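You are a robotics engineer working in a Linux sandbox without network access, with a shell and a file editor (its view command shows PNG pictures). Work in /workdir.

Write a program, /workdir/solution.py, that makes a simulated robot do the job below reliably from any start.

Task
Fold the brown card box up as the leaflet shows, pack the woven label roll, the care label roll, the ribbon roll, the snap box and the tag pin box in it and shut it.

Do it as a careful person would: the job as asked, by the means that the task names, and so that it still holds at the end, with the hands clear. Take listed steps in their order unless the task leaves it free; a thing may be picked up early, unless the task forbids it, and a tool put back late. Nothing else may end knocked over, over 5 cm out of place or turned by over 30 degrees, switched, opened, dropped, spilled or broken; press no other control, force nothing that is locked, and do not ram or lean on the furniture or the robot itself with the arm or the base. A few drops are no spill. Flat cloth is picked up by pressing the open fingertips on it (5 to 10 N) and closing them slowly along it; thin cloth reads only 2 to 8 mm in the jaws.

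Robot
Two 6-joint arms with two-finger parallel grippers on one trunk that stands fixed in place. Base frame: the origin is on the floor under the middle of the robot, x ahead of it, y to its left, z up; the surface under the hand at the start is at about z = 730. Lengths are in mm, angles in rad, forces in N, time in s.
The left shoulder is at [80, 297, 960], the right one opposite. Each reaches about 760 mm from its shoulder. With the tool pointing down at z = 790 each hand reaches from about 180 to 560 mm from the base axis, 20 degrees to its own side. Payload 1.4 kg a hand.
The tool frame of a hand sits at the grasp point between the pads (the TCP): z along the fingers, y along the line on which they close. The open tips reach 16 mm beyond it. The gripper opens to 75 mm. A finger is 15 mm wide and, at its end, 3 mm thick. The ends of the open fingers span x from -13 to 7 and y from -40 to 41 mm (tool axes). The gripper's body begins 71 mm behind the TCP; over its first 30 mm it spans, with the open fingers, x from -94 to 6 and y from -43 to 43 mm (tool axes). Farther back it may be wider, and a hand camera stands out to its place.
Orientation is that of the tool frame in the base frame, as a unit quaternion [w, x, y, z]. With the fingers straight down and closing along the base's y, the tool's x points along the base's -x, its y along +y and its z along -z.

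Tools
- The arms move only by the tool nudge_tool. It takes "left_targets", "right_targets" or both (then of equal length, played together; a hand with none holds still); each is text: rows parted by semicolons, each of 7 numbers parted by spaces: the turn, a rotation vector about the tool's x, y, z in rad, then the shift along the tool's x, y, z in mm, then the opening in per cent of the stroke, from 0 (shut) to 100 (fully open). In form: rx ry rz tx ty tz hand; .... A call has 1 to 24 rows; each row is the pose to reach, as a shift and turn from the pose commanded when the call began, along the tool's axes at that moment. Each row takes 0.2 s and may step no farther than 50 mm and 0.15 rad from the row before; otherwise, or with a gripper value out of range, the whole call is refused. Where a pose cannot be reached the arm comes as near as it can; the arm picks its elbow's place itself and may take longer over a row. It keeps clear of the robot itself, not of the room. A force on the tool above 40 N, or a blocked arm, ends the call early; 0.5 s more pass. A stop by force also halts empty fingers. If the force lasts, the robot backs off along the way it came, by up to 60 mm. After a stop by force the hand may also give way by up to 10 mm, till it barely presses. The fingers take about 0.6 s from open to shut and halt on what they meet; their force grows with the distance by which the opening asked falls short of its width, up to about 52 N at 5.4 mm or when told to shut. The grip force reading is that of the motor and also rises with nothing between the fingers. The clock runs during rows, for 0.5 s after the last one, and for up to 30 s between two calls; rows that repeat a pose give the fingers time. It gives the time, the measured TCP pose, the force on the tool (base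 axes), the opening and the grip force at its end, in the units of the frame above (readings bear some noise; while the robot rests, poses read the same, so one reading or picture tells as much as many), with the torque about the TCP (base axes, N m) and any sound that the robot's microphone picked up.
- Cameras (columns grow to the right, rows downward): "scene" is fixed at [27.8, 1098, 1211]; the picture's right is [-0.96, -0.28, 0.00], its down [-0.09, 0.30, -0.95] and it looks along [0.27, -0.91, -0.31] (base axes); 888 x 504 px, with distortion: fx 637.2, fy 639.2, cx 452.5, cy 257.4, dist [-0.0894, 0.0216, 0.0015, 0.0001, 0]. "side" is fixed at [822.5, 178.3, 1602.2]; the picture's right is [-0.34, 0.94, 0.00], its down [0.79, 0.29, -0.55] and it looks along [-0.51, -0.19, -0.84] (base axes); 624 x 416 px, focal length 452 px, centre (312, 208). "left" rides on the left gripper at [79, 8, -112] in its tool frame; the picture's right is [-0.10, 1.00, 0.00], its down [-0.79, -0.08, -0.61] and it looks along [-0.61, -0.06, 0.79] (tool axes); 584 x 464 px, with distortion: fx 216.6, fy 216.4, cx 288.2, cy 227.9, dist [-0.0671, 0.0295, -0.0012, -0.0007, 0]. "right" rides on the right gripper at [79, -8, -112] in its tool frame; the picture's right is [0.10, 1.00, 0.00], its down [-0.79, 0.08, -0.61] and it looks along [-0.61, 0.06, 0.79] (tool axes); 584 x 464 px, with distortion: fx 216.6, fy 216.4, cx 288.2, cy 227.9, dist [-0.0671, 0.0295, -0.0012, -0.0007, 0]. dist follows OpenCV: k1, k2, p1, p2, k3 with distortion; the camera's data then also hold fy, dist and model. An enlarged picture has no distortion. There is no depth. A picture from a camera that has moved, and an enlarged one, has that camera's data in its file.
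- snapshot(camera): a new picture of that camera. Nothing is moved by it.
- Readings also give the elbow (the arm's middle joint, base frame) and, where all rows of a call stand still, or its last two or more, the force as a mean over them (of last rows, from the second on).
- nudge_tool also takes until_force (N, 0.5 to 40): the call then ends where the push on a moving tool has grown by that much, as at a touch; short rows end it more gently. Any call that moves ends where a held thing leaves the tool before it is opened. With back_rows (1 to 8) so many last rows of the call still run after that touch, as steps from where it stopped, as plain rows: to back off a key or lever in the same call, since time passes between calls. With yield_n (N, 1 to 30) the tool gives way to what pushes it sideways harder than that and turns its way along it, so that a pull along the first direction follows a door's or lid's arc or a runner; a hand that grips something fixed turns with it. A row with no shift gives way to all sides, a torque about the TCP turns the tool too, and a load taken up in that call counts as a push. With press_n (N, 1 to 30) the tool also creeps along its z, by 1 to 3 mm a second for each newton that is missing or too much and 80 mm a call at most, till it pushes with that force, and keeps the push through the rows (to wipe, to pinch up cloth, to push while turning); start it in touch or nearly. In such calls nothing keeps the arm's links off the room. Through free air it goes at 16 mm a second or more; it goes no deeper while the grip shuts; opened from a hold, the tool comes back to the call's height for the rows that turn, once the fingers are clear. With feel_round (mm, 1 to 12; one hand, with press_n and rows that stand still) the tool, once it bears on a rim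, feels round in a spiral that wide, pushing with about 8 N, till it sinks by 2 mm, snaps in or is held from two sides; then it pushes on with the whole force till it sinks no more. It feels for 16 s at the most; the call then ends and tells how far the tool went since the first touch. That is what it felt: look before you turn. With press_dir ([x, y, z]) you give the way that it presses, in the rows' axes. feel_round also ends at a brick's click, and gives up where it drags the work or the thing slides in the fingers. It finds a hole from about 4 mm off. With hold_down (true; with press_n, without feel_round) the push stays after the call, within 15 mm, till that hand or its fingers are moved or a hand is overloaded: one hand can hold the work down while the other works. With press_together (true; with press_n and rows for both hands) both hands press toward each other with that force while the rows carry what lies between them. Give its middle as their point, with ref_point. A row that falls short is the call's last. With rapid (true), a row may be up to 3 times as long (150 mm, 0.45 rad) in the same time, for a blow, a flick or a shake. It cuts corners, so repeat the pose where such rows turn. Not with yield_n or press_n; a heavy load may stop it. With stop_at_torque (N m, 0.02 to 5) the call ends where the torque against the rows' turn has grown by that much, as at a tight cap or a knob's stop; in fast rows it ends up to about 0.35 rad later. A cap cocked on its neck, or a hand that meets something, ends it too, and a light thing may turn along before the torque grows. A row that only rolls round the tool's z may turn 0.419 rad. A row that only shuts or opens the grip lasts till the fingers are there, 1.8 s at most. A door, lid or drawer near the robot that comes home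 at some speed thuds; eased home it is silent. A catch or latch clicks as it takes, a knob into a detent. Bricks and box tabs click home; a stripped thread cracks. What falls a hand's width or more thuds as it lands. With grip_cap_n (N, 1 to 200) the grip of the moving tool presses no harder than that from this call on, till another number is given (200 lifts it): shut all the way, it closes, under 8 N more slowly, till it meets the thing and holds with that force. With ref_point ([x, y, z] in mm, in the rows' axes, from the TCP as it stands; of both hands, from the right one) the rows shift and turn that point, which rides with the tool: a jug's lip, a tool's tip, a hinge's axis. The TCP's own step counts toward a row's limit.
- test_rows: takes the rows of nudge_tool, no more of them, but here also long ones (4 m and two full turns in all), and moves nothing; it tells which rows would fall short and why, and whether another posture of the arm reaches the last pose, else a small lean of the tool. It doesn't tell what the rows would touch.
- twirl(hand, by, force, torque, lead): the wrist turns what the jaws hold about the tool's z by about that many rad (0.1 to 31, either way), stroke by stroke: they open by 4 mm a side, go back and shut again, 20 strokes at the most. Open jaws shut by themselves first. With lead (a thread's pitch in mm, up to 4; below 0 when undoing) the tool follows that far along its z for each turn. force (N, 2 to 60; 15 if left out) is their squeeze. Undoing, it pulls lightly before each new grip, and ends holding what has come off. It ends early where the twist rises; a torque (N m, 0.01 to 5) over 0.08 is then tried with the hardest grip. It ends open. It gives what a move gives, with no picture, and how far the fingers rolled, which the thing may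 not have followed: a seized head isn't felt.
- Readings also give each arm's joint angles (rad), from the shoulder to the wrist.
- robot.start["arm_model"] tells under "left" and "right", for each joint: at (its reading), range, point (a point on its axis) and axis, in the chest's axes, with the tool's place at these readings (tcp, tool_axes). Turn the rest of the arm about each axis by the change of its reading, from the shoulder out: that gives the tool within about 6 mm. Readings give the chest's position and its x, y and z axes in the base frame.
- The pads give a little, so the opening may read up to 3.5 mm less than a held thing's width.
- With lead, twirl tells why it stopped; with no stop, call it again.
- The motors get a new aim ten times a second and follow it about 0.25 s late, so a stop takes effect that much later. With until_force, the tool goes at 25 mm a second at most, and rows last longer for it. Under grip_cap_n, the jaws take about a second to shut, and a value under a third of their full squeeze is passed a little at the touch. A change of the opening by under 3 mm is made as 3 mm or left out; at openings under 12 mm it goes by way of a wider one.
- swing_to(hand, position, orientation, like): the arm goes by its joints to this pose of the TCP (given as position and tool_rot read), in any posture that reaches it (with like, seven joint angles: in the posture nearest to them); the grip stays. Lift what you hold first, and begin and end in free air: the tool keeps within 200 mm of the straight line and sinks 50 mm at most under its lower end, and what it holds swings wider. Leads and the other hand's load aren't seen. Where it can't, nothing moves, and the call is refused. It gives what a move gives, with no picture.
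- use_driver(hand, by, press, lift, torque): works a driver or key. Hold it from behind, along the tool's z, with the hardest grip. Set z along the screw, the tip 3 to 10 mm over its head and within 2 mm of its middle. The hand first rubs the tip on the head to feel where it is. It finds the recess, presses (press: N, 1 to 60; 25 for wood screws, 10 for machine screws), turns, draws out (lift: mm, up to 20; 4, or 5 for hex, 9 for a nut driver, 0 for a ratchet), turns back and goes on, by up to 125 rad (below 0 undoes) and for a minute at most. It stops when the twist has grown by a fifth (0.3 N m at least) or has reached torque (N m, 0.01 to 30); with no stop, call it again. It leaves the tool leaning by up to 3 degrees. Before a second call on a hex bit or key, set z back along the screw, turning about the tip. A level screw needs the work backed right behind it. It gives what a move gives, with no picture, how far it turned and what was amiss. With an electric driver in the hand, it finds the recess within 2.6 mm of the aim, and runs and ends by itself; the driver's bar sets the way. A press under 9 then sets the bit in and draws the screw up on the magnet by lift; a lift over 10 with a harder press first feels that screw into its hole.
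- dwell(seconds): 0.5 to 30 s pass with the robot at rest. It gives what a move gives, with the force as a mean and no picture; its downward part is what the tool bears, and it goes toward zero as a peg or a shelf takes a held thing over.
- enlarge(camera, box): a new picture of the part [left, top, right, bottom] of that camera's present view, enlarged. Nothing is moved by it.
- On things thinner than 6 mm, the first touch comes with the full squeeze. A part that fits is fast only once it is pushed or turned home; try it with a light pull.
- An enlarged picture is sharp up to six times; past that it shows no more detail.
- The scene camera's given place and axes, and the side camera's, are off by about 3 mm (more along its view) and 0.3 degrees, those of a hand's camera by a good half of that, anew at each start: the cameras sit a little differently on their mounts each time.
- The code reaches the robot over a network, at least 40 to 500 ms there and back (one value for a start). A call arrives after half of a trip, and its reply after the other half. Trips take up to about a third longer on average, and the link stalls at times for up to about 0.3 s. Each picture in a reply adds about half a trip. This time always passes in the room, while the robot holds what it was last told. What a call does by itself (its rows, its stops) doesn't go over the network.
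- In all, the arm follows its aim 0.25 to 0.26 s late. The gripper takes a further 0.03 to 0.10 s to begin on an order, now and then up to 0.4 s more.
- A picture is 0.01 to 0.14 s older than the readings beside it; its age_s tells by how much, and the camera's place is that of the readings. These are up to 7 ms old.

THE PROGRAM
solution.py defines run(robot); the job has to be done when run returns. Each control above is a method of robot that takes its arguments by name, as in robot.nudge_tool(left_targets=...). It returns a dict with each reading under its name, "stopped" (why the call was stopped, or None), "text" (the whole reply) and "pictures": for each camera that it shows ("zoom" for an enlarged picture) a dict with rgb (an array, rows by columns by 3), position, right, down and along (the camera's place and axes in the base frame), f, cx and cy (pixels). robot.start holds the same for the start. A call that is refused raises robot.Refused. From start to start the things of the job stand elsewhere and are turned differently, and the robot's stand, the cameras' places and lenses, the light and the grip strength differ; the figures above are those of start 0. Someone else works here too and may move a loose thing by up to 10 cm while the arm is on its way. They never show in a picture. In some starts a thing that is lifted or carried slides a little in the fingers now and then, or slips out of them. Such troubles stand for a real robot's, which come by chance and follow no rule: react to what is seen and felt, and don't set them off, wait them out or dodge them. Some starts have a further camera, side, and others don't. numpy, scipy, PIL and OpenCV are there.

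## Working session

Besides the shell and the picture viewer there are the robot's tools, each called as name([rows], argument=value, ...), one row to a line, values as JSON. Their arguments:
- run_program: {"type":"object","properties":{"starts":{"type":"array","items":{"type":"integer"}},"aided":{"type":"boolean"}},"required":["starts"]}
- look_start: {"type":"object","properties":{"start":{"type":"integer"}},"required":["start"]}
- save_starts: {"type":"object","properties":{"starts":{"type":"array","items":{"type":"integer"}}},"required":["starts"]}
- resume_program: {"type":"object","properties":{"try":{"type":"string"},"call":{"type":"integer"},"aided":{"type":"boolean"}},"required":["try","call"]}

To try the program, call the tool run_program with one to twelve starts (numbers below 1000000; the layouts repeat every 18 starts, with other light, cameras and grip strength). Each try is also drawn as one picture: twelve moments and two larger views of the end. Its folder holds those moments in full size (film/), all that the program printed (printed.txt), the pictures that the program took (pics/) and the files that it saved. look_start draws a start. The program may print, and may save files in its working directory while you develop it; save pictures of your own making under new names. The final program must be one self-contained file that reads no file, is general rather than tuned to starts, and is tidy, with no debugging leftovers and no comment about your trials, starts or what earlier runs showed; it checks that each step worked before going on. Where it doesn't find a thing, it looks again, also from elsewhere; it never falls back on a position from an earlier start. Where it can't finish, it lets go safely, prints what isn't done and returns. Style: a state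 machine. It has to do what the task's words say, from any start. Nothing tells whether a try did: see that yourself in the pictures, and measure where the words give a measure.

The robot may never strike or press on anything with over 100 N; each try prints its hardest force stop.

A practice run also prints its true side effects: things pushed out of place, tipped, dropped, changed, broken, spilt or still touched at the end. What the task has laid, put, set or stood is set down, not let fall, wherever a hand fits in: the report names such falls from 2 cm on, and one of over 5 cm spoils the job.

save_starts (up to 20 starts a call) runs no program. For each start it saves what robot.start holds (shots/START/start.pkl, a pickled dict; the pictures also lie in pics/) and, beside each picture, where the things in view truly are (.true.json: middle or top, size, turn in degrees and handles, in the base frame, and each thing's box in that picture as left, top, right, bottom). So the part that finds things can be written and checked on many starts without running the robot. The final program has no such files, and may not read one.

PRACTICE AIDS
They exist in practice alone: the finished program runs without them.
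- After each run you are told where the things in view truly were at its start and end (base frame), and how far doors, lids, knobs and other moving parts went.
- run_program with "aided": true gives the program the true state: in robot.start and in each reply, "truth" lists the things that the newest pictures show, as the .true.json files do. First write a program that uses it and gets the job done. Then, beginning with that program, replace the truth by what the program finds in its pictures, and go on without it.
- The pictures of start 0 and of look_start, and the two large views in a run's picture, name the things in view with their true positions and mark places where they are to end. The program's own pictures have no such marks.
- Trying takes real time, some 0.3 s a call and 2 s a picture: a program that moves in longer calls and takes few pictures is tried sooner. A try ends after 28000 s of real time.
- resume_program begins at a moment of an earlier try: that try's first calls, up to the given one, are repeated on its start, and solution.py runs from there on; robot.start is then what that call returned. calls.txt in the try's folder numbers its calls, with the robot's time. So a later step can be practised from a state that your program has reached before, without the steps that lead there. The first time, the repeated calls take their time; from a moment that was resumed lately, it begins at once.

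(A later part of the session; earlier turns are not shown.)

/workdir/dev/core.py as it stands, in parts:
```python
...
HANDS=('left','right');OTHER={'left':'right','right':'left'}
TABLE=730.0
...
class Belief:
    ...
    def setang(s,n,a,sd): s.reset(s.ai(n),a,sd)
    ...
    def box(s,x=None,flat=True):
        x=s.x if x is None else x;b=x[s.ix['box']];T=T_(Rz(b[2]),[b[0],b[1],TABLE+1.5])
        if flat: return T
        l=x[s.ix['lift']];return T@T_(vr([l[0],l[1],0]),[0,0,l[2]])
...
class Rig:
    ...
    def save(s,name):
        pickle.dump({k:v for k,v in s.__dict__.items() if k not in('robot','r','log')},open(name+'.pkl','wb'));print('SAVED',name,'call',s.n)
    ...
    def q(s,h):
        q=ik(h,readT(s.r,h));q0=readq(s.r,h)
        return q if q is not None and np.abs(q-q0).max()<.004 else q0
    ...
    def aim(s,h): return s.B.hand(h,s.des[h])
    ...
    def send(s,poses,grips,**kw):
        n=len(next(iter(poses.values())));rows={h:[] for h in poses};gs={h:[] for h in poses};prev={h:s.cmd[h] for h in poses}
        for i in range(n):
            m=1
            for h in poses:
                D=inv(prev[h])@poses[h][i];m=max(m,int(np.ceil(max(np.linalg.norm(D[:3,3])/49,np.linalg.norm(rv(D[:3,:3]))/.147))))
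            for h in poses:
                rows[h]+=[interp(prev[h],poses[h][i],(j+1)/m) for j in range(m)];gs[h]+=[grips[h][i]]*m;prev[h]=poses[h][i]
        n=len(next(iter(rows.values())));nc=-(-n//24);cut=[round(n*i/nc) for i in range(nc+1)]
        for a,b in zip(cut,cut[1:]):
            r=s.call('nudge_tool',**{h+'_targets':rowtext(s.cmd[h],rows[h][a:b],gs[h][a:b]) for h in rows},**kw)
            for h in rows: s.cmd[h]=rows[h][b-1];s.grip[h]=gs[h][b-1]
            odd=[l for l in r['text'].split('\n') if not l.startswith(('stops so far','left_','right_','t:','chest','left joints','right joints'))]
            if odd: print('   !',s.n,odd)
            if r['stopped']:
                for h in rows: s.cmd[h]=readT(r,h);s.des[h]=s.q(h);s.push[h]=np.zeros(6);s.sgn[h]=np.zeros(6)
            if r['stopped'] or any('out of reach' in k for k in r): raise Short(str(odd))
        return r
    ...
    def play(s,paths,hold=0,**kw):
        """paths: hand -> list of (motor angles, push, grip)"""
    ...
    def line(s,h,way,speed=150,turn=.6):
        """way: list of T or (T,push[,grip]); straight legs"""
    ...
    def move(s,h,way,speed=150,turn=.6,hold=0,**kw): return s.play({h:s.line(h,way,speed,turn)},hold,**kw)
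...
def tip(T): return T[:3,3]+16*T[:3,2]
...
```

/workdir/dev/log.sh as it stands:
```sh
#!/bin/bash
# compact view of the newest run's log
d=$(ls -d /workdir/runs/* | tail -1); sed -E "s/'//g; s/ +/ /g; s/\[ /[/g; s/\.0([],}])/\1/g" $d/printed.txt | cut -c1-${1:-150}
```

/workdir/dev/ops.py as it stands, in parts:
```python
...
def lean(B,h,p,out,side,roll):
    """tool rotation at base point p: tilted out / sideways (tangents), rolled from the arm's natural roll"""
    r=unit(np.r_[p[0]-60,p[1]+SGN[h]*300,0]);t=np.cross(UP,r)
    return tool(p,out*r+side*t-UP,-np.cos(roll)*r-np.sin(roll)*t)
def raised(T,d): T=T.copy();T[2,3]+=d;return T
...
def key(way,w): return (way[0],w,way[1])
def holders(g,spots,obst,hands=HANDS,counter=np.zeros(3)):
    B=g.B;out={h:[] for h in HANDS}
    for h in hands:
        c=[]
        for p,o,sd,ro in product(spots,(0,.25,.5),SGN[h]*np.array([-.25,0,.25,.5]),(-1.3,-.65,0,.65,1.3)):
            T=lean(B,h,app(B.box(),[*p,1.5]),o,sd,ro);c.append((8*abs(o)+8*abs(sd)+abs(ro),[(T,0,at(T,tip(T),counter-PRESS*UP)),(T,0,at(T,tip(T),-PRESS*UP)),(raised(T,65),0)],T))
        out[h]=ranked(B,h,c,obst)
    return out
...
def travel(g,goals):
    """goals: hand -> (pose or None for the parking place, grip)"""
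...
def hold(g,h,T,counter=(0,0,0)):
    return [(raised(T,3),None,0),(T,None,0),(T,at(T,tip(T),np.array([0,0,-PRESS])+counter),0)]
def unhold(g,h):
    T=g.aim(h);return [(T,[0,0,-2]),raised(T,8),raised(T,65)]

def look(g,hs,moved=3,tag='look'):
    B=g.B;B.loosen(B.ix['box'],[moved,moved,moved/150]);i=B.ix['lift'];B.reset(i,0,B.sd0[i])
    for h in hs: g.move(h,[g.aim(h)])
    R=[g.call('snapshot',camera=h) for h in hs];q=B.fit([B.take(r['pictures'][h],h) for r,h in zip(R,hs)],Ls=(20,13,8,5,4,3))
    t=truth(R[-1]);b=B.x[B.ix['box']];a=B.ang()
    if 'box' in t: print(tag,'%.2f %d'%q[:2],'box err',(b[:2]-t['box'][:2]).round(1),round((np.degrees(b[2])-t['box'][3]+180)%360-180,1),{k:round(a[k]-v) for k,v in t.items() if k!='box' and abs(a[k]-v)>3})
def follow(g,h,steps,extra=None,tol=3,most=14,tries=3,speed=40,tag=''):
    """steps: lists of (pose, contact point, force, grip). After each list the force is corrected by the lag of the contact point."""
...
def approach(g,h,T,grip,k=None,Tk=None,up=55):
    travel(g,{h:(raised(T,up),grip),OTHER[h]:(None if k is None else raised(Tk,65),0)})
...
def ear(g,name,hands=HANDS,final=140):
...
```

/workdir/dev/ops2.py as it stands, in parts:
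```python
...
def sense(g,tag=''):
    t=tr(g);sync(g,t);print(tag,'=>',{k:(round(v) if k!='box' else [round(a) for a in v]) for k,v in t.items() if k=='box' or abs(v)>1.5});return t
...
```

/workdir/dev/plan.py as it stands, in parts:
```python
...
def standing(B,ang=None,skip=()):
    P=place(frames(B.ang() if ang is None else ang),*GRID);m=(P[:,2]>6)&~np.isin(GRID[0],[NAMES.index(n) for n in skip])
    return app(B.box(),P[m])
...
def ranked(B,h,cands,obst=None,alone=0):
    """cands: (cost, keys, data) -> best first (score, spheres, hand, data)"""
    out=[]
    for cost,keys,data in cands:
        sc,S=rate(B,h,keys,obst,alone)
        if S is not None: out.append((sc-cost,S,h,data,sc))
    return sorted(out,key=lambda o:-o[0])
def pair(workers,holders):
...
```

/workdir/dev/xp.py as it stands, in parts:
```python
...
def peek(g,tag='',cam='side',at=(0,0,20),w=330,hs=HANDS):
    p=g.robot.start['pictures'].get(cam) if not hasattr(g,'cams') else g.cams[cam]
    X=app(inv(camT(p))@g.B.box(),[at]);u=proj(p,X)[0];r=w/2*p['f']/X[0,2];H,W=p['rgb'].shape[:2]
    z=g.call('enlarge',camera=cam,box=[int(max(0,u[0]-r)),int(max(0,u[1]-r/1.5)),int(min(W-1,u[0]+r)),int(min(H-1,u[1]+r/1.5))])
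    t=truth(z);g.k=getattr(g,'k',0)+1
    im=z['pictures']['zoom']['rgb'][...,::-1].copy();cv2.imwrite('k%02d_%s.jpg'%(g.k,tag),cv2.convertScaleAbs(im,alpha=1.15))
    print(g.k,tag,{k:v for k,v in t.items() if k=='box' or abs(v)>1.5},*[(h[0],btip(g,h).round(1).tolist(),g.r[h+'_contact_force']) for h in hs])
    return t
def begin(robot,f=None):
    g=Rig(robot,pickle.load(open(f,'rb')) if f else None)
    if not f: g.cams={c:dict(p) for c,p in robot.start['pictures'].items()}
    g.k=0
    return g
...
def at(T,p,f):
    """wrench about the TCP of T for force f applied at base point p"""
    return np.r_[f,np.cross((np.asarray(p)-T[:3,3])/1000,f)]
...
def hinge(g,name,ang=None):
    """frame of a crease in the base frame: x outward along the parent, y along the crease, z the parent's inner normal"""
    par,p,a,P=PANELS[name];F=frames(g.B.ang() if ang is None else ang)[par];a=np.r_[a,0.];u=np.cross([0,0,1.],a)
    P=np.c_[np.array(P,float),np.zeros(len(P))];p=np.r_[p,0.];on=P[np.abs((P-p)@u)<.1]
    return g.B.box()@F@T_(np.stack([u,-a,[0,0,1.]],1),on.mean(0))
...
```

```bash
cd /workdir
cat > solution.py <<'E'
import sys;sys.path.insert(0,'/workdir/dev')
from ops2 import *
def run(robot):
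    g=begin(robot,'/workdir/runs/034_start4/sides.pkl')
    for n in ('earFR','earFL','earBL','earBR'):
        ear(g,n);sense(g,n)
    travel(g,{h:(None,0) for h in HANDS});peek(g,'ears');g.save('ears')
E
time python3 dev/dry.py 4
```

```text
earFR left [ 0.2  0.9 -0.2] [-0.2 -0.2 -1. ] score 22 25 gap 31 [-40.  35.   2.] [ 0.1  0.6 -0.8]
earFL left [-0.4 -0.9  0. ] [ 0.  0. -1.] score 25 25 gap 38 [40. 35.  2.] [ 0.3  0.  -0.9]
earBL right [-0.5  0.9  0. ] [ 0.  0. -1.] score 25 25 gap 29 [ 40. -35.   2.] [ 0. -0. -1.]
earBR right [-0.3 -0.9 -0.3] [-0.   0.4 -0.9] score 25 25 gap 28 [-40. -35.   2.] [-0.1 -0.2 -1. ]
dry ok
real	0m6.367s
user	0m6.367s
sys	0m0.121s
```

resume_program(try="034_start4", call=157, aided=true)

```text
start 4: the program ran to its end; ended at 327 s after 72 calls; force stops 0; side effects: none; picture: runs/035_start4/film.png
truly, at the start (base frame, mm): brown card box middle [379.0, 28.0, 731.0], turned 177.0 degrees; woven label roll middle [491.0, -284.0, 739.0], turned 12.0 degrees; brown card box inside top [379.0, 26.0, 733.0], turned 177.0 degrees; care label roll middle [602.0, -163.0, 740.0], turned -83.0 degrees; ribbon roll middle [576.0, 24.0, 738.0], turned -171.0 degrees; snap box middle [693.0, 242.0, 740.0], turned 122.0 degrees; tag pin box middle [600.0, 123.0, 740.0], turned -125.0 degrees; brown card box wall top middle [384.0, 143.0, 731.0], turned to -0.0 degrees (shut 90.0, open 0.0); brown card box inner wall middle [386.0, 168.0, 731.0], turned to 0.0 degrees (shut 90.0, open 0.0); brown card box front wall middle [383.0, 117.0, 731.0], turned to -0.0 degrees (shut 90.0, open 0.0); brown card box right front ear middle [264.0, 125.0, 731.0], turned to -0.0 degrees (shut 90.0, open 0.0); brown card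 box left front ear middle [502.0, 114.0, 731.0], turned to -0.0 degrees (shut 90.0, open 0.0); brown card box right side middle [260.0, 33.0, 731.0], turned to 0.0 degrees (shut 90.0, open 0.0); brown card box left side middle [498.0, 22.0, 731.0], turned to 0.0 degrees (shut 90.0, open 0.0); brown card box back wall middle [375.0, -62.0, 731.0], turned to -0.0 degrees (shut 90.0, open 0.0); brown card box right back ear middle [256.0, -56.0, 731.0], turned to 0.0 degrees (shut 90.0, open 0.0)
truly, at the end (base frame, mm): brown card box middle [371.0, 15.0, 731.0], turned -179.0 degrees; woven label roll middle [491.0, -284.0, 739.0], turned 12.0 degrees; brown card box inside top [371.0, 14.0, 733.0], turned -179.0 degrees; care label roll middle [602.0, -163.0, 740.0], turned -83.0 degrees; ribbon roll middle [583.0, 23.0, 738.0], turned -173.0 degrees; snap box middle [693.0, 242.0, 740.0], turned 122.0 degrees; tag pin box middle [600.0, 123.0, 740.0], turned -125.0 degrees; small square tray middle [370.0, 410.0, 741.0], turned -90.0 degrees; brown card box lid flap middle [375.0, -237.0, 731.0], turned to 0.0 degrees (shut 90.0, open 0.0); spare label bundle middle [335.0, 522.0, 742.0], turned -84.0 degrees; brown card box right lid wing middle [265.0, -162.0, 732.0], turned to 0.2 degrees (shut 90.0, open 0.0); thread reel middle [415.0, 520.0, 757.0], turned 90.0 degrees; brown card box inner wall middle [369.0, 156.0, 732.0], turned to 0.7 degrees (shut 90.0, open 0.0); brown card box lid middle [373.0, -158.0, 732.0], turned to -0.0 degrees (shut 90.0, open 0.0); brown card box right front ear middle [271.0, 106.0, 754.0], turned to 4.5 degrees (shut 90.0, open 0.0); brown card box wall top middle [369.0, 131.0, 732.0], turned to -0.7 degrees (shut 90.0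, open 0.0)
truly, parts that move: brown card box wall top turns from 90 (shut) to 0 (open) degrees: -0 at the start, -0.7 to 1.4 on the way, -0.7 at the end; brown card box inner wall turns from 90 (shut) to 0 (open) degrees: 0 at the start, 0 to 2.8 on the way, 0.7 at the end; brown card box front wall turns from 90 (shut) to 0 (open) degrees: -0 at the start, -5.7 to 0.4 on the way, 0.4 at the end; brown card box right front ear turns from 90 (shut) to 0 (open) degrees: -0 at the start, -0.5 to 18.7 on the way, 4.5 at the end; brown card box left front ear turns from 90 (shut) to 0 (open) degrees: -0 at the start, -0 to 149.1 on the way, 81.4 at the end; brown card box right side turns from 90 (shut) to 0 (open) degrees: 0 at the start, 0 to 134.4 on the way, 78.3 at the end; brown card box left side turns from 90 (shut) to 0 (open) degrees: 0 at the start, 0 to 129.9 on the way, 67.9 at the end; brown card box back wall turns from 90 (shut) to 0 (open) degrees: -0 at the start, -1.2 to 1.7 on the way, 0 at the end
7 -34.1  32.4] [-4.5, 3.1, 1.7] 0.0 0.1
1.1 e[-6.  3. -3.] F[-0.2 -0.4 -0.2] {'earFL': 144.5} [-81.2 -34.   32.2] [-81.2 -34.   32.2] [-3.8, 2.2, 1.6] 0.0 0.1
1.2 e[-3.  2. -2.] F[-0.4 -0.2 -0.5] {'earFL': 143.7} [-78.3 -34.8  31.5] [-78.3 -34.8  31.5] [-2.2, 2.9, 0.9] 0.0 0.0
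rest {'earFL': 81.5, 'sideL': 68.5, 'inner': 1.1, 'earFR': 5.6} [-77.6 -92.5  86.4] [-77.6 -92.5  86.4] [0.7, -0.5, -1.4] 0.0 0.0
earFL => {'box': [371, 15, 731, -179, 0], 'earFL': 82, 'sideR': 78, 'sideL': 68, 'earFR': 6}
earBL right [-0.5  0.9  0. ] [ 0.  0. -1.] score 25 25 gap 32 [ 40. -35.   2.] [ 0. -0. -1.]
look 1.00 101 box err [-1.9 -1.2] -0.6 {}
0.0 e[-2. -6.  2.] F[0.1 1.  0.9] {'earBL': 105.1, 'sideL': 77.3} [-75.   59.9  31.9] [-75.   59.9  31.9] [-3.4, -2.7, -0.1] 0.0 40.1
1.0 e[-5. -3. -3.] F[0.8 0.2 0. ] {'earBL': 145.3, 'sideL': 68.7} [-86.6  38.   33.8] [-86.6  38.   33.8] [-4.6, -3.2, 1.4] 0.0 40.1
1.1 e[-3. -3. -2.] F[ 0.6 -0.  -0.2] {'earBL': 143.5} [-85.1  38.4  32.4] [-85.1  38.4  32.4] [-5.0, -3.6, 0.1] 0.0 40.2
rest {'earBL': 79.2, 'sideL': 67.9, 'wingL': 0.0} [-83.5  87.9  86.4] [-83.5  87.9  86.4] [-0.7, 0.5, -1.4] 0.0 40.9
earBL => {'box': [371, 15, 731, -179, 0], 'earBL': 79, 'sideR': 78, 'earFR': 6, 'sideL': 68, 'earFL': 82}
earBR right [-0.3 -0.9 -0.3] [-0.   0.4 -0.9] score 25 25 gap 36 [-40.   0.   2.] [-0.3 -0.3 -0.9]
look 1.01 128 box err [-1.8  2.5] -0.4 {}
0.0 e[28. 21.  3.] F[ 1.3  4.3 -2.5] {'box': [371.0, 15.0, 732.0, -179.0, 0], 'earBR': 9.8, 'wingR': 0.1, 'sideR': 103.7, 'back': -0.6} [95.1 92.9 26.4] [95.1 92.9 26.4] [-5.0, -7.8, 4.6] 0.0 40.0
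0.1 e[26. 21.  4.] F[ 2.5  5.5 -4.7] {'sideR': 105.0} [93.4 92.7 26.2] [93.4 92.7 26.2] [-5.9, -10.5, 6.0] 0.0 40.2
1.0 e[20. 32.  4.] F[ 2.4  5.5 -7.3] {'sideR': 106.1} [96.9 73.4 24. ] [96.9 73.4 24. ] [-5.9, -13.0, 12.1] 0.0 40.0
1.1 e[19. 32.  4.] F[ 2.8  5.3 -9.4] {'earBR': 9.1, 'sideR': 106.9} [96.5 73.4 23.6] [96.5 73.4 23.6] [-6.7, -14.5, 13.3] 0.0 40.1
1.2 e[19. 33.  5.] F[  3.1   5.1 -11.1] {'sideR': 108.0} [95.6 73.6 23. ] [95.6 73.6 23. ] [-5.1, -12.3, 15.3] 0.0 40.2
rest {'box': [371.0, 15.0, 731.0, -179.0, 0], 'earBR': 0.6, 'sideR': 78.3, 'back': 0.0, 'lid': -0.0} [85.9 93.7 83.6] [85.9 93.7 83.6] [0.3, 0.0, -2.8] 0.0 40.4
earBR => {'box': [371, 15, 731, -179, 0], 'sideL': 68, 'earFL': 81, 'earBL': 79, 'sideR': 78}
1 ears {'box': [371.0, 15.0, 731.0, -179.0, 0], 'earFR': 4.5} ('l', [75.4, -325.8, 220.9], [1.8, 0.2, 0.7]) ('r', [89.8, 353.5, 220.3], [-1.1, -1.1, -1.7])
SAVED ears call 229
```

```bash
cd /workdir; dev/log.sh 160 | head -14; ls runs/035_start4/film
```

```text
earFR left [0.2 0.9 -0.2] [-0.2 -0.2 -1. ] score 22 25 gap 31 [-40. 35. 2.] [0.1 0.6 -0.8]
look 1.02 134 box err [0.5 -0.5] -0.1 {}
0.0 e[27. -21. 2.] F[1.2 -3.8 -0.7] {box: [368, 15, 732, -178, 1], earFR: 18.7, back: 0.8, sideL: 74.8, front: -2.3, top: 0.5, sideR: 101.4, inner: 1.4} [87.9 -
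0.1 e[26. -19. 2.] F[2.5 -5.4 -1.4] {front: -2.9, sideR: 102.9} [86.3 -94.7 29.4] [86.3 -94.7 29.4] [-5.4, 7, 2.1] 0.0 0.1
1.0 e[20. -24. -1.] F[2.4 -5.5 -3.7] {box: [368, 14, 733, -178, 2], earFR: 15.3, back: 1.7, sideR: 113.6, front: -5.6, top: 1.4, inner: 2.7} [87.4 -66.8 30.3] [
1.1 e[19. -23. -0.] F[2.9 -5.3 -5.3] {box: [368, 13, 733, -178, 2], sideR: 114.1, earBR: -0.9} [86.5 -65.3 29.8] [86.5 -65.3 29.8] [-8.2, 12.3, 8] 0.0 0.1
1.2 e[19. -22. -0.] F[3.2 -5.1 -7. ] {} [86.4 -65.1 29.7] [86.4 -65.1 29.7] [-7, 10.4, 8.9] 0.0 0.0
rest {box: [371, 15, 732, -179, 0], earFR: 5.6, back: 0.1, front: -0, top: 0.1, sideR: 78.3, inner: 1.1, earFL: 0.3} [76.7 -102.8 83.7] [76.7 -102.8 83.7] [-0.7
earFR => {box: [371, 15, 732, -179, 0], earFR: 6, sideL: 75, sideR: 78}
earFL left [-0.4 -0.9 0. ] [0. 0. -1.] score 25 24 gap 43 [40. 35. 2.] [0.2 0.2 -1. ]
look 1.00 74 box err [-0.2 -0.1] 0.1 {}
0.0 e[-4. 2. 1.] F[-0.1 -1.5 0.6] {box: [371, 15, 731, -179, 0], earFL: 103.4, sideL: 76.8, earBR: -0.9, lid: -0.1} [-69.2 -62.4 31.4] [-69.2 -62.4 31.4] [-2.7,
1.0 e[-8. 3. -3.] F[0.3 -0.6 0.1] {earFL: 149, sideL: 70.7, earBL: 0.2} [-83.7 -34.1 32.4] [-83.7 -34.1 32.4] [-4.5, 3.1, 1.7] 0.0 0.1
1.1 e[-6. 3. -3.] F[-0.2 -0.4 -0.2] {earFL: 144.5} [-81.2 -34. 32.2] [-81.2 -34. 32.2] [-3.8, 2.2, 1.6] 0.0 0.1
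00_21s.png
01_40s.png
02_58s.png
03_76s.png
04_95s.png
05_116s.png
06_132s.png
07_159s.png
08_193s.png
09_230s.png
10_276s.png
11_327s.png
```

View /workdir/runs/035_start4/film.png

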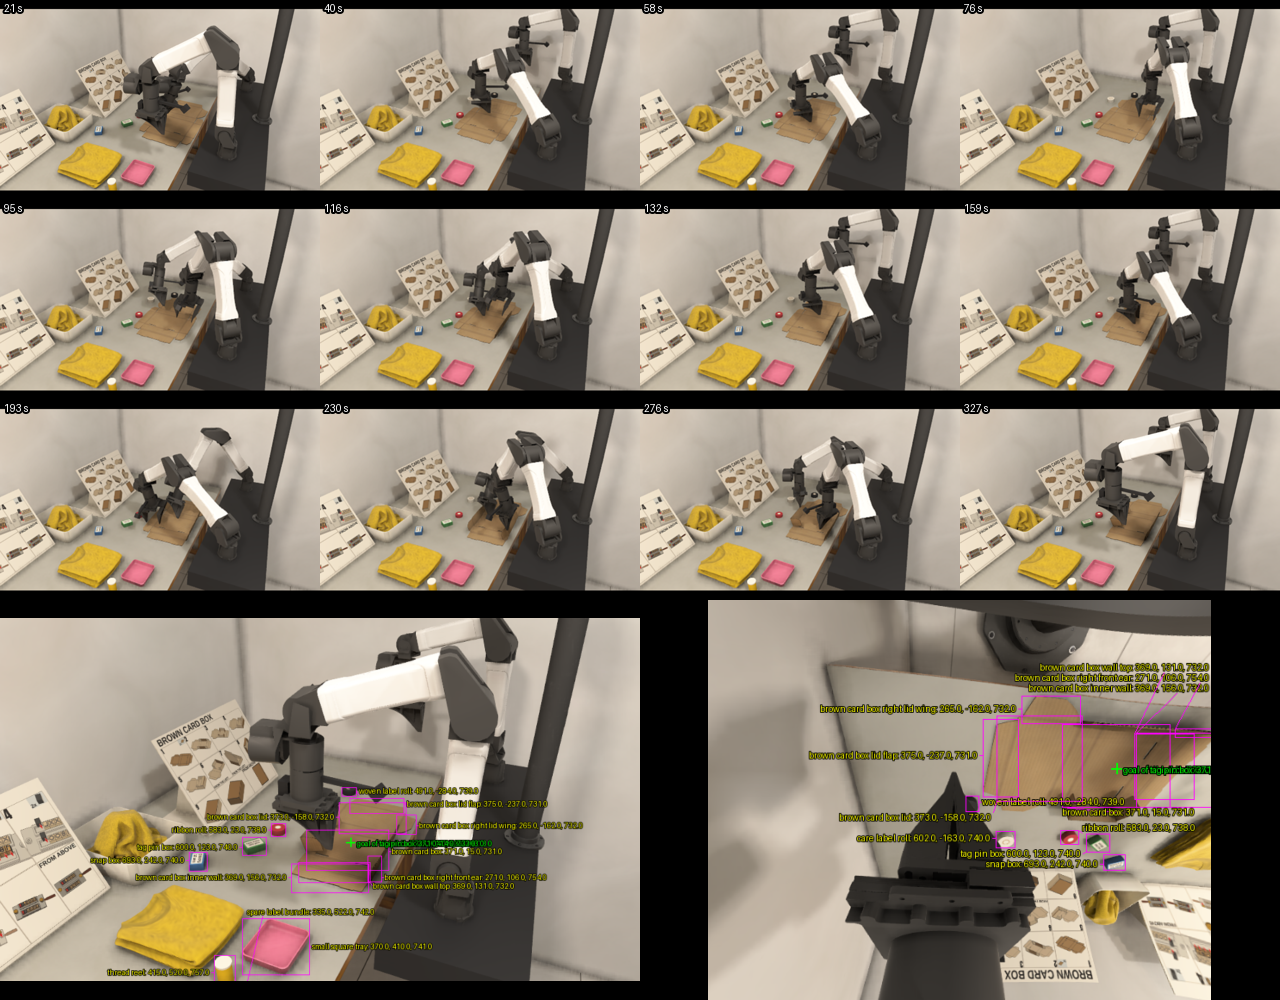

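```bash
cd /workdir
cat >> dev/ops2.py <<'E'
def hull(depth): return np.array([[x,y*(1.5+.14*dd),-dd] for dd in(0,depth) for x in(6,-6-.85*dd) for y in(1,-1)])
def ear(g,name,hands=HANDS,final=142,edge=250):
    B=g.B;H=hinge(g,name);r=47 if 'F' in name else 42;sx=1 if name[-1]=='R' else -1;sy=-1 if 'F' in name else 1;inward=-sx*B.box()[:3,0]
    def spot(c,a,f=0,gap=0):
        R=Rz(c[1]*np.radians(a)*sx*sy)@c[0];a=np.radians(a);d=H[:3,:3]@[np.cos(a),0,np.sin(a)];n=H[:3,:3]@[-np.sin(a),0,np.cos(a)]
        p=H[:3,3]+r*d-12*np.sign(H[2,1])*H[:3,1]-n*((hull(25)@R.T@n).max()+1.5+gap);p[2]=max(p[2],TABLE+11);T=T_(R,p-16*R[:,2])
        return T,p,n*f,0
    def P(*a,**k): T,p,f,gr=spot(*a,**k);return (T,at(T,p,f),gr)
    obst=standing(B,skip=[name]);work=[];mid=app(H,[25,0,25])
    for h in hands:
        c=[]
        for o,sd,ro,k in product((-.15,0,.2,.4),(-.25,0,.25),np.arange(-4,5)*.45,(0,.45)):
            R=lean(B,h,mid,o,sd,ro)[:3,:3];e=hull(30)@R.T@inward;high=max(0,e[4:].max()-e[:4].max()+1)
            if high<7: c.append((8*abs(o)+8*abs(sd)+2.5*high+.15*np.ptp(hull(25)@(Rz(k*2.4*sx*sy)@R).T@(H[:3,:3]@[-.64,0,-.77])),[(P((R,k),0,gap=9)[0],0),(P((R,k),70)[0],0),key(P((R,k),final,2.5),0),(raised(P((R,k),0,gap=9)[0],60),0)],(R,k)))
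        work+=ranked(B,h,c,obst)
    work.sort(key=lambda o:-o[0])
    spots=[p for p in [(-sx*40,-sy*35),(0,-sy*35),(-sx*40,0)]+[(x*sx,150 if sy<0 else -95) for x in(0,-50)] if app(B.box(),[*p,0])[0]>edge+15]
    sc,w,o,gap=pair(work,holders(g,spots,standing(B),[OTHER[h] for h in hands]));h,c,k,Th=w[2],w[3],o[2],o[3]
    print(name,h,c[0][:,0].round(2),c[0][:,2].round(2),c[1],'score %.0f %.0f %.0f gap %.0f'%(w[0],w[4],o[4],gap),app(inv(B.box()),tip(Th)).round(),Th[:3,2].round(2))
    approach(g,h,P(c,0,gap=9)[0],0,k,Th,60);look(g,[h]);H=hinge(g,name)
    g.play({h:g.line(h,[P(c,0,gap=9)],speed=80),k:g.line(k,hold(g,k,Th),speed=80)})
    follow(g,h,[[spot(c,a,1.8) for a in np.linspace(a0,a1,n)] for a0,a1,n in ((0,100,10),(110,final,4))],tol=7,speed=50,most=5,tries=2)
    g.move(h,[(g.aim(h),g.push[h])],hold=1)
    T=P(c,55)[0];g.move(h,[P(c,115,1),P(c,85),T,raised(T,60)],speed=80);g.move(k,unhold(g,k))
    B.setang(name,.6*(final-12),8)
E
python3 dev/dry.py 4
```

```text
earFR left [ 0.1  1.  -0.1] [ 0.1 -0.1 -1. ] 0 score 4 13 25 gap 35 [  0. 150.   2.] [ 0.  0. -1.]
earFL left [-0.9 -0.4  0. ] [ 0.  0. -1.] 0 score 15 25 25 gap 63 [  0. 150.   2.] [ 0.  0. -1.]
earBL right [-0.3  0.9  0.2] [-0.1  0.2 -1. ] 0 score 14 24 25 gap 40 [ 40. -35.   2.] [ 0. -0. -1.]
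earBR right [ 0.1 -1.  -0.1] [ 0.1  0.1 -1. ] 0 score 9 17 25 gap 46 [-50. -95.   2.] [-0.1 -0.2 -1. ]
dry ok
```

resume_program(try="034_start4", call=157, aided=true)

```text
start 4: the program ran to its end; ended at 322 s after 62 calls; force stops 0; side effects: none; picture: runs/036_start4/film.png
truly, at the start (base frame, mm): brown card box middle [379.0, 28.0, 731.0], turned 177.0 degrees; woven label roll middle [491.0, -284.0, 739.0], turned 12.0 degrees; brown card box inside top [379.0, 26.0, 733.0], turned 177.0 degrees; care label roll middle [602.0, -163.0, 740.0], turned -83.0 degrees; ribbon roll middle [576.0, 24.0, 738.0], turned -171.0 degrees; snap box middle [693.0, 242.0, 740.0], turned 122.0 degrees; tag pin box middle [600.0, 123.0, 740.0], turned -125.0 degrees; brown card box wall top middle [384.0, 143.0, 731.0], turned to -0.0 degrees (shut 90.0, open 0.0); brown card box inner wall middle [386.0, 168.0, 731.0], turned to 0.0 degrees (shut 90.0, open 0.0); brown card box front wall middle [383.0, 117.0, 731.0], turned to -0.0 degrees (shut 90.0, open 0.0); brown card box right front ear middle [264.0, 125.0, 731.0], turned to -0.0 degrees (shut 90.0, open 0.0); brown card box left front ear middle [502.0, 114.0, 731.0], turned to -0.0 degrees (shut 90.0, open 0.0); brown card box right side middle [260.0, 33.0, 731.0], turned to 0.0 degrees (shut 90.0, open 0.0); brown card box left side middle [498.0, 22.0, 731.0], turned to 0.0 degrees (shut 90.0, open 0.0); brown card box back wall middle [375.0, -62.0, 731.0], turned to -0.0 degrees (shut 90.0, open 0.0); brown card box right back ear middle [256.0, -56.0, 731.0], turned to 0.0 degrees (shut 90.0, open 0.0)
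truly, at the end (base frame, mm): brown card box middle [377.0, 7.0, 732.0], turned -180.0 degrees; woven label roll middle [491.0, -284.0, 739.0], turned 12.0 degrees; brown card box inside top [377.0, 5.0, 733.0], turned -180.0 degrees; care label roll middle [602.0, -163.0, 740.0], turned -83.0 degrees; ribbon roll middle [583.0, 23.0, 738.0], turned -173.0 degrees; snap box middle [693.0, 242.0, 740.0], turned 122.0 degrees; tag pin box middle [600.0, 123.0, 740.0], turned -125.0 degrees; small square tray middle [370.0, 410.0, 741.0], turned -90.0 degrees; brown card box lid flap middle [378.0, -246.0, 732.0], turned to 0.1 degrees (shut 90.0, open 0.0); brown card box right lid wing middle [269.0, -170.0, 732.0], turned to 0.2 degrees (shut 90.0, open 0.0); spare label bundle middle [335.0, 522.0, 742.0], turned -84.0 degrees; thread reel middle [415.0, 520.0, 757.0], turned 90.0 degrees; brown card box lid middle [378.0, -167.0, 732.0], turned to -0.1 degrees (shut 90.0, open 0.0); brown card box inner wall middle [377.0, 147.0, 732.0], turned to 0.3 degrees (shut 90.0, open 0.0); brown card box right front ear middle [280.0, 98.0, 754.0], turned to 7.6 degrees (shut 90.0, open 0.0); brown card box wall top middle [377.0, 122.0, 732.0], turned to 0.8 degrees (shut 90.0, open 0.0)
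truly, parts that move: brown card box wall top turns from 90 (shut) to 0 (open) degrees: -0 at the start, -0 to 3.1 on the way, 0.8 at the end; brown card box inner wall turns from 90 (shut) to 0 (open) degrees: 0 at the start, 0 to 4.7 on the way, 0.3 at the end; brown card box front wall turns from 90 (shut) to 0 (open) degrees: -0 at the start, -10.5 to 0.3 on the way, 0.3 at the end; brown card box right front ear turns from 90 (shut) to 0 (open) degrees: -0 at the start, -0.5 to 24.3 on the way, 7.6 at the end; brown card box left front ear turns from 90 (shut) to 0 (open) degrees: -0 at the start, -0 to 146.1 on the way, 79.6 at the end; brown card box right side turns from 90 (shut) to 0 (open) degrees: 0 at the start, 0 to 114.9 on the way, 78.3 at the end; brown card box left side turns from 90 (shut) to 0 (open) degrees: 0 at the start, 0 to 74.8 on the way, 67.3 at the end; brown card box back wall turns from 90 (shut) to 0 (open) degrees: -0 at the start, -6 to 2.6 on the way, -0.2 at the end
0, 0], 'earFR': 10, 'sideR': 78}
earFL left [-0.2 -0.9  0.2] [-0.1 -0.2 -1. ] 0 score 14 24 25 gap 34 [  0. 150.   2.] [ 0.  0. -1.]
look 1.00 71 box err [-0.8 -0.3] 0.1 {}
0.0 e[-3.  7. -4.] F[ 0.1 -0.8 -0.5] {'box': [377.0, 6.0, 732.0, 180.0, 0], 'earFL': 108.3, 'back': -0.1, 'front': -0.0, 'sideL': 68.6, 'top': 1.1, 'inner': 1.2, 'wingL': 0.2} [-56.8 -55.1  27.7] [-56.8 -55.1  27.7] [-3.2, 1.4, 1.4] 0.0 0.1
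0.1 e[-3.  7. -3.] F[-0.1  0.2 -0.6] {} [-56.9 -55.1  26.6] [-56.9 -55.1  26.6] [-4.0, 1.7, 1.8] 0.0 0.0
1.0 e[-4. -2.  1.] F[ 0.5  0.8 -0.5] {'earFL': 145.9, 'sideL': 69.9, 'wingR': 0.2} [-72.2 -30.8  18.1] [-72.2 -30.8  18.1] [-3.1, 2.0, 1.5] 0.0 0.1
earFL => {'box': [377, 6, 732, 180, 0], 'earFL': 80, 'sideL': 65}
earBL right [-0.2  0.9  0.2] [-0.1  0.2 -1. ] 0 score 15 25 25 gap 39 [ 40. -35.   2.] [ 0. -0. -1.]
look 0.94 118 box err [-2.7 -1.1] -0.6 {}
0.0 e[ 1. -5. -0.] F[0.4 0.8 0.3] {'box': [377.0, 6.0, 731.0, 180.0, 0], 'earBL': 103.3, 'sideR': 78.3, 'earFR': 9.7, 'sideL': 71.6, 'inner': 1.2, 'earFL': 79.7} [-61.7  57.9  28.2] [-61.7  57.9  28.2] [-3.1, -1.2, 1.4] 0.0 40.1
1.0 e[-4. -2. -2.] F[ 1.   0.  -0.4] {'earBL': 145.9, 'sideL': 67.5} [-78.3  31.5  24.4] [-78.3  31.5  24.4] [-4.5, -2.2, 1.3] 0.0 40.1
earBL => {'box': [377, 6, 732, 180, 0], 'earBL': 80, 'sideR': 78, 'earFR': 10, 'sideL': 67, 'earFL': 80}
earBR right [ 0.1 -1.  -0.1] [ 0.1  0.1 -1. ] 0 score 15 23 25 gap 59 [  0. -95.   2.] [ 0.1 -0.3 -0.9]
look 1.00 125 box err [-2.8  2.2] -0.3 {}
0.0 e[34. 22.  6.] F[ 1.6  3.2 -0.8] {'box': [377.0, 6.0, 732.0, 180.0, 0], 'earBR': 18.3, 'top': 0.7, 'inner': 0.4, 'wingR': 0.2, 'back': -1.7, 'sideR': 100.8} [ 87.8 102.9  14. ] [ 87.8 102.9  14. ] [-5.6, -6.3, 3.0] 0.0 40.6
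0.1 e[31. 22.  5.] F[ 3.1  3.9 -1.8] {'box': [377.0, 7.0, 733.0, 180.0, 0], 'front': -0.6, 'back': -2.7, 'sideR': 103.3} [ 85.3 102.8  14.7] [ 85.3 102.8  14.7] [-6.3, -7.3, 3.8] 0.0 39.6
1.0 e[26. 52.  3.] F[ 3.4  3.7 -4.8] {'box': [377.0, 7.0, 735.0, -180.0, 1], 'top': 2.8, 'front': -2.3, 'earFR': 8.1, 'back': -6.0, 'sideR': 111.7} [84.  94.5 16.4] [84.  94.5 16.4] [-7.5, -15.8, 7.5] 0.0 39.9
1.1 e[26. 52.  3.] F[ 3.7  3.4 -7.4] {'earFR': 7.4} [83.9 94.7 16.2] [83.9 94.7 16.2] [-6.7, -13.4, 8.6] 0.0 40.3
earBR => {'box': [377, 7, 732, -180, 0], 'earBR': 6, 'earFL': 80, 'earFR': 8, 'sideR': 78}
1 ears {'box': [377.0, 7.0, 732.0, -180.0, 0], 'earFR': 7.6} ('l', [85.7, -332.0, 222.8], [-0.2, 0.3, -2.0]) ('r', [89.5, 346.8, 220.6], [-0.6, -0.5, -1.7])
SAVED ears call 219
```

```bash
cd /workdir; python3 - <<'E'
s=open('dev/ops2.py').read()
s=s.replace("""high=max(0,e[4:].max()-e[:4].max()+1)
            if high<7:""","""high=max(0,e[4:].max()-e[:4].max()+1)
            if high<7 and R[:,0]@H[:3,0]<.15:""")
open('dev/ops2.py','w').write(s)
E
python3 dev/dry.py 4; sed -i "s/for n in ('earFR','earFL','earBL','earBR')/for n in ('earFR','earFL','earBL','earBR')/" solution.py
```

```text
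earFR right [ 0.  -1.  -0.2] [ 0.4  0.2 -0.9] 0 score -20 -10 25 gap 34 [-40.   0.   2.] [-0.1 -0.5 -0.9]
earFL left [-0.9 -0.4  0. ] [ 0.  0. -1.] 0 score 15 25 25 gap 63 [  0. 150.   2.] [ 0.  0. -1.]
earBL right [-0.3  0.9  0.2] [-0.1  0.2 -1. ] 0 score 14 24 25 gap 40 [ 40. -35.   2.] [ 0. -0. -1.]
earBR left [-0.1  1.  -0.1] [ 0.3 -0.  -0.9] 0 score 1 9 -18 gap 15 [-40.   0.   2.] [-0.1  0.5 -0.9]
dry ok
```

```bash
cd /workdir; python3 - <<'E'
s=open('dev/ops2.py').read()
a=s.index('def hull(depth)');b=s.index("    work.sort(key=lambda o:-o[0])\n    spots=[p for p in [(-sx*40")
s=s[:a]+'''HULL=np.array([[6-t*(12+.85*d),y*(1.5+.14*d),-d] for d in range(0,57,8) for t in(0,.25,.5,.75,1) for y in(1,-1)])
def ear(g,name,hands=HANDS,final=142,edge=250):
    B=g.B;H=hinge(g,name);L=58 if 'F' in name else 52;r=L-11;sx=1 if name[-1]=='R' else -1;sy=-1 if 'F' in name else 1
    upright=hinge(g,name,{'side'+name[-1]:90})
    def contact(c,a,H):
        R=Rz(c[1]*np.radians(a)*sx*sy)@c[0];a=np.radians(a);d=H[:3,:3]@[np.cos(a),0,np.sin(a)];n=H[:3,:3]@[-np.sin(a),0,np.cos(a)];up=np.sign(H[2,1])*H[:3,1]
        P=HULL@R.T;u,v,z=r+P@d,P@n,11+P@up;m=(u<L+2)&(z<45);lead=v[m].max();m&=v>lead-.7
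        p=H[:3,3]+r*d-12*up-n*(lead+1.5);p[2]=max(p[2],TABLE+11)
        return R,p,n,(z[m]/np.maximum(u[m],5)).max()*np.cos(a),u[m].min()
    def spot(c,a,f=0,gap=0):
        R,p,n=contact(c,a,H)[:3];p=p-gap*n;return T_(R,p-16*R[:,2]),p,n*f,0
    def P(*a,**k): T,p,f,gr=spot(*a,**k);return (T,at(T,p,f),gr)
    obst=standing(B,skip=[name]);work=[];mid=app(H,[25,0,25])
    for h in hands:
        c=[]
        for o,sd,ro,k in product((-.15,0,.2,.4,.6,.8),(-.4,-.2,0,.2,.4),np.arange(-4,5)*.45,(0,.4)):
            C=(lean(B,h,mid,o,sd,ro)[:3,:3],k);tips=max(contact(C,a,upright)[3] for a in(10,30,50))
            if tips>.8: continue
            arm=min(contact(C,a,H)[4] for a in(80,110,final))
            if arm>20: c.append((4*abs(o)+6*abs(sd)+25*tips+.3*(r-arm),[(P(C,0,gap=9)[0],0),(P(C,70)[0],0),key(P(C,final,2.5),0),(raised(P(C,0,gap=9)[0],60),0)],C))
        work+=ranked(B,h,c,obst)
'''+s[b:]
s=s.replace("c[0][:,2].round(2),c[1],'score","c[0][:,2].round(2),c[1],'%.2f'%max(contact(c,a,upright)[3] for a in(10,30,50)),'score")
open('dev/ops2.py','w').write(s)
E
time python3 dev/dry.py 4
```

```text
earFR left [-0.4 -0.9  0.1] [-0.2 -0.1 -1. ] 0.4 0.66 score 6 25 25 gap 30 [  0. 150.   2.] [ 0.  0. -1.]
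earFL left [-0.6  0.7 -0.5] [ 0.1 -0.5 -0.9] 0.4 0.39 score 10 25 25 gap 53 [  0. 150.   2.] [ 0.  0. -1.]
earBL right [-0.6 -0.7 -0.5] [ 0.1  0.5 -0.9] 0.4 0.44 score 9 25 25 gap 49 [  0. -95.   2.] [ 0. -0. -1.]
earBR right [-0.4  0.8  0.4] [-0.3  0.3 -0.9] 0 0.78 score 3 25 25 gap 31 [  0. -95.   2.] [ 0. -0. -1.]
dry ok
real	0m6.000s
user	0m6.099s
sys	0m0.068s
```

```bash
cd /workdir; sed -i 's/m=(u<L+2)&(z<45);/m=(u<L+2)\&(z<46-np.maximum(0,u-L+20)\/2);/' dev/ops2.py; python3 dev/dry.py 4
```

```text
earFR left [-0.5 -0.9  0.2] [-0.1 -0.1 -1. ] 0.4 0.56 score 7 23 25 gap 33 [-50. 150.   2.] [ 0.  0. -1.]
earFL left [-0.6  0.7 -0.5] [ 0.1 -0.5 -0.9] 0.4 0.39 score 10 25 25 gap 53 [  0. 150.   2.] [ 0.  0. -1.]
earBL right [-0.6 -0.7 -0.5] [ 0.1  0.5 -0.9] 0.4 0.44 score 9 25 25 gap 49 [  0. -95.   2.] [ 0. -0. -1.]
earBR right [-0.5  0.8  0.2] [-0.1  0.1 -1. ] 0.4 0.63 score 7 25 25 gap 40 [-50. -95.   2.] [-0.1 -0.2 -1. ]
dry ok
```

resume_program(try="034_start4", call=157, aided=true)

```text
start 4: the program crashed; ended at 273 s after 31 calls; force stops 1, the hardest at 40 N; side effects: trims box is still touched; picture: runs/037_start4/film.png
truly, at the start (base frame, mm): brown card box middle [379.0, 28.0, 731.0], turned 177.0 degrees; woven label roll middle [491.0, -284.0, 739.0], turned 12.0 degrees; brown card box inside top [379.0, 26.0, 733.0], turned 177.0 degrees; care label roll middle [602.0, -163.0, 740.0], turned -83.0 degrees; ribbon roll middle [576.0, 24.0, 738.0], turned -171.0 degrees; snap box middle [693.0, 242.0, 740.0], turned 122.0 degrees; tag pin box middle [600.0, 123.0, 740.0], turned -125.0 degrees; brown card box wall top middle [384.0, 143.0, 731.0], turned to -0.0 degrees (shut 90.0, open 0.0); brown card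 box inner wall middle [386.0, 168.0, 731.0], turned to 0.0 degrees (shut 90.0, open 0.0); brown card box front wall middle [383.0, 117.0, 731.0], turned to -0.0 degrees (shut 90.0, open 0.0); brown card box right front ear middle [264.0, 125.0, 731.0], turned to -0.0 degrees (shut 90.0, open 0.0); brown card box left front ear middle [502.0, 114.0, 731.0], turned to -0.0 degrees (shut 90.0, open 0.0); brown card box right side middle [260.0, 33.0, 731.0], turned to 0.0 degrees (shut 90.0, open 0.0); brown card box left side middle [498.0, 22.0, 731.0], turned to 0.0 degrees (shut 90.0, open 0.0); brown card box back wall middle [375.0, -62.0, 731.0], turned to -0.0 degrees (shut 90.0, open 0.0); brown card box right back ear middle [256.0, -56.0, 731.0], turned to 0.0 degrees (shut 90.0, open 0.0)
truly, at the end (base frame, mm): brown card box middle [368.0, 14.0, 731.0], turned -178.0 degrees; woven label roll middle [491.0, -284.0, 739.0], turned 12.0 degrees; brown card box inside top [368.0, 12.0, 733.0], turned -178.0 degrees; care label roll middle [602.0, -163.0, 740.0], turned -83.0 degrees; ribbon roll middle [583.0, 23.0, 738.0], turned -173.0 degrees; snap box middle [693.0, 242.0, 740.0], turned 122.0 degrees; tag pin box middle [600.0, 123.0, 740.0], turned -125.0 degrees; brown card box left back ear middle [476.0, -71.0, 752.0], turned to 0.6 degrees (shut 90.0, open 0.0); brown card box right front ear middle [291.0, 80.0, 760.0], turned to 79.6 degrees (shut 90.0, open 0.0); brown card box left lid wing middle [483.0, -158.0, 732.0], turned to 0.3 degrees (shut 90.0, open 0.0); brown card box front wall middle [365.0, 103.0, 732.0], turned to 0.0 degrees (shut 90.0, open 0.0); brown card box right side middle [266.0, 11.0, 753.0], turned to 75.9 degrees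 (shut 90.0, open 0.0); brown card box wall top middle [364.0, 129.0, 732.0], turned to -0.0 degrees (shut 90.0, open 0.0); brown card box inner wall middle [363.0, 155.0, 732.0], turned to -0.0 degrees (shut 90.0, open 0.0); brown card box left side middle [473.0, 18.0, 752.0], turned to 67.6 degrees (shut 90.0, open 0.0); brown card box back wall middle [371.0, -75.0, 731.0], turned to 0.0 degrees (shut 90.0, open 0.0)
truly, parts that move: brown card box wall top turns from 90 (shut) to 0 (open) degrees: -0 at the start, -0 to -0 on the way, -0 at the end; brown card box inner wall turns from 90 (shut) to 0 (open) degrees: 0 at the start, 0 to 0 on the way, -0 at the end; brown card box front wall turns from 90 (shut) to 0 (open) degrees: -0 at the start, -0 to 0.1 on the way, 0 at the end; brown card box right front ear turns from 90 (shut) to 0 (open) degrees: -0 at the start, -0.5 to 146.4 on the way, 79.6 at the end; brown card box left front ear turns from 90 (shut) to 0 (open) degrees: -0 at the start, -0 to 140.8 on the way, 76.4 at the end; brown card box right side turns from 90 (shut) to 0 (open) degrees: 0 at the start, 0 to 86.4 on the way, 75.9 at the end; brown card box left side turns from 90 (shut) to 0 (open) degrees: 0 at the start, 0 to 74.8 on the way, 67.6 at the end; brown card box back wall turns from 90 (shut) to 0 (open) degrees: -0 at the start, -0.1 to 1.1 on the way, 0 at the end
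.8, 'inner': -0.0} [-58.3 -52.8  27.8] [-58.3 -52.8  27.8] [-1.7, 1.8, 2.3] 0.0 0.0
0.1 e[-6.  6. -5.] F[-0.1 -0.5 -0.8] {'box': [368.0, 14.0, 733.0, -178.0, 1], 'earFL': 109.9} [-59.3 -52.8  27.5] [-59.3 -52.8  27.5] [-1.7, 1.7, 1.4] 0.0 0.1
1.0 e[-1. -5.  1.] F[ 0.8 -0.4 -1.1] {'box': [368.0, 14.0, 732.0, -178.0, 0], 'earFL': 140.5, 'sideL': 68.0, 'back': -0.1, 'wingR': 0.1} [-68.1 -34.3  18.2] [-68.1 -34.3  18.2] [-3.9, 2.6, 0.6] 0.0 0.0
earFL => {'box': [368, 14, 732, -178, 0], 'earFL': 76, 'sideL': 67}
earBL right [-0.2  0.9  0.4] [-0.2  0.3 -0.9] 0 0.36 score 13 25 25 gap 50 [ 40. -35.   2.] [ 0. -0. -1.]
look 0.85 122 box err [-2.5 -1.3] -0.6 {}
   ! 188 ['stopped in row 2 (right hand): the force on the tool passed its limit at 40 N (the readings are from after the stop); the commanded pose is now the measured one']
Traceback (most recent call last):
  File "solution.py", line 6, in run
    ear(g,n);sense(g,n)
    ~~~^^^^^
  File "/workdir/dev/ops2.py", line 127, in ear
    follow(g,h,[[spot(c,a,1.8) for a in np.linspace(a0,a1,n)] for a0,a1,n in ((0,100,10),(110,final,4))],tol=7,speed=50,most=5,tries=2)
    ~~~~~~^^^^^^^^^^^^^^^^^^^^^^^^^^^^^^^^^^^^^^^^^^^^^^^^^^^^^^^^^^^^^^^^^^^^^^^^^^^^^^^^^^^^^^^^^^^^^^^^^^^^^^^^^^^^^^^^^^^^^^^^^^^^^
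  File "/workdir/dev/ops.py", line 73, in follow
    g.move(h,[(T,at(T,p,force(f)),gr) for T,p,f,gr in (step if i==0 else step[-1:])],speed=speed)
    ~~~~~~^^^^^^^^^^^^^^^^^^^^^^^^^^^^^^^^^^^^^^^^^^^^^^^^^^^^^^^^^^^^^^^^^^^^^^^^^^^^^^^^^^^^^^^
  File "/workdir/dev/core.py", line 170, in move
    def move(s,h,way,speed=150,turn=.6,hold=0,**kw): return s.play({h:s.line(h,way,speed,turn)},hold,**kw)
                                                            ~~~~~~^^^^^^^^^^^^^^^^^^^^^^^^^^^^^^^^^^^^^^^^
  File "/workdir/dev/core.py", line 156, in play
    return s.send(poses,grips,**kw)
           ~~~~~~^^^^^^^^^^^^^^^^^^
  File "/workdir/dev/core.py", line 140, in send
    if r['stopped'] or any('out of reach' in k for k in r): raise Short(str(odd))
                                                            ^^^^^^^^^^^^^^^^^^^^^
core.Short: ['stopped in row 2 (right hand): the force on the tool passed its limit at 40 N (the readings are from after the stop); the commanded pose is now the measured one']
```

```bash
cd /workdir; tail -4 runs/037_start4/calls.txt | cut -c1-700; python3 - <<'E'
import cv2,glob
f=sorted(glob.glob('runs/037_start4/film/*'))[-1];im=cv2.imread(f);print(im.shape)
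im=cv2.imread('runs/037_start4/film.png');cv2.imwrite('v/a.png',im[600:])
E
```

```text
185 268.7 s nudge_tool
186 269.0 s snapshot
187 271.8 s nudge_tool
188 273.0 s nudge_tool
(400, 640, 3)
```

View /workdir/v/a.png

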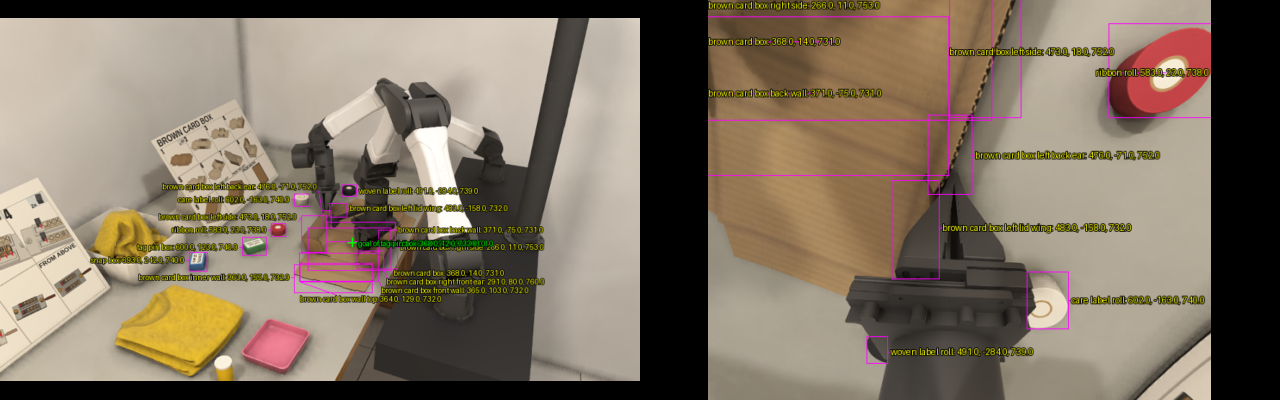

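```bash
cd /workdir; python3 - <<'E'
s=open('dev/core.py').read()
s=s.replace("            if r['stopped']:\n                for h in rows:","            if r['stopped']:\n                for h in rows: print('   ',h,r[h+'_contact_force'],r[h+'_ft_torque'],'q',s.q(h).round(2).tolist(),'cmd',[ik(h,T).round(2).tolist() for T in rows[h][a:a+3]])\n                for h in rows:")
open('dev/core.py','w').write(s)
E
cat > solution.py <<'E'
import sys;sys.path.insert(0,'/workdir/dev')
from ops2 import *
def run(robot):
    g=begin(robot,'/workdir/runs/034_start4/sides.pkl')
    for n in ('earFR','earFL','earBR','earBL'):
        try: ear(g,n)
        except Short: print('short');return
        sense(g,n);g.save(n)
    travel(g,{h:(None,0) for h in HANDS});peek(g,'ears');g.save('ears')
E
```

```text
(no output)
```

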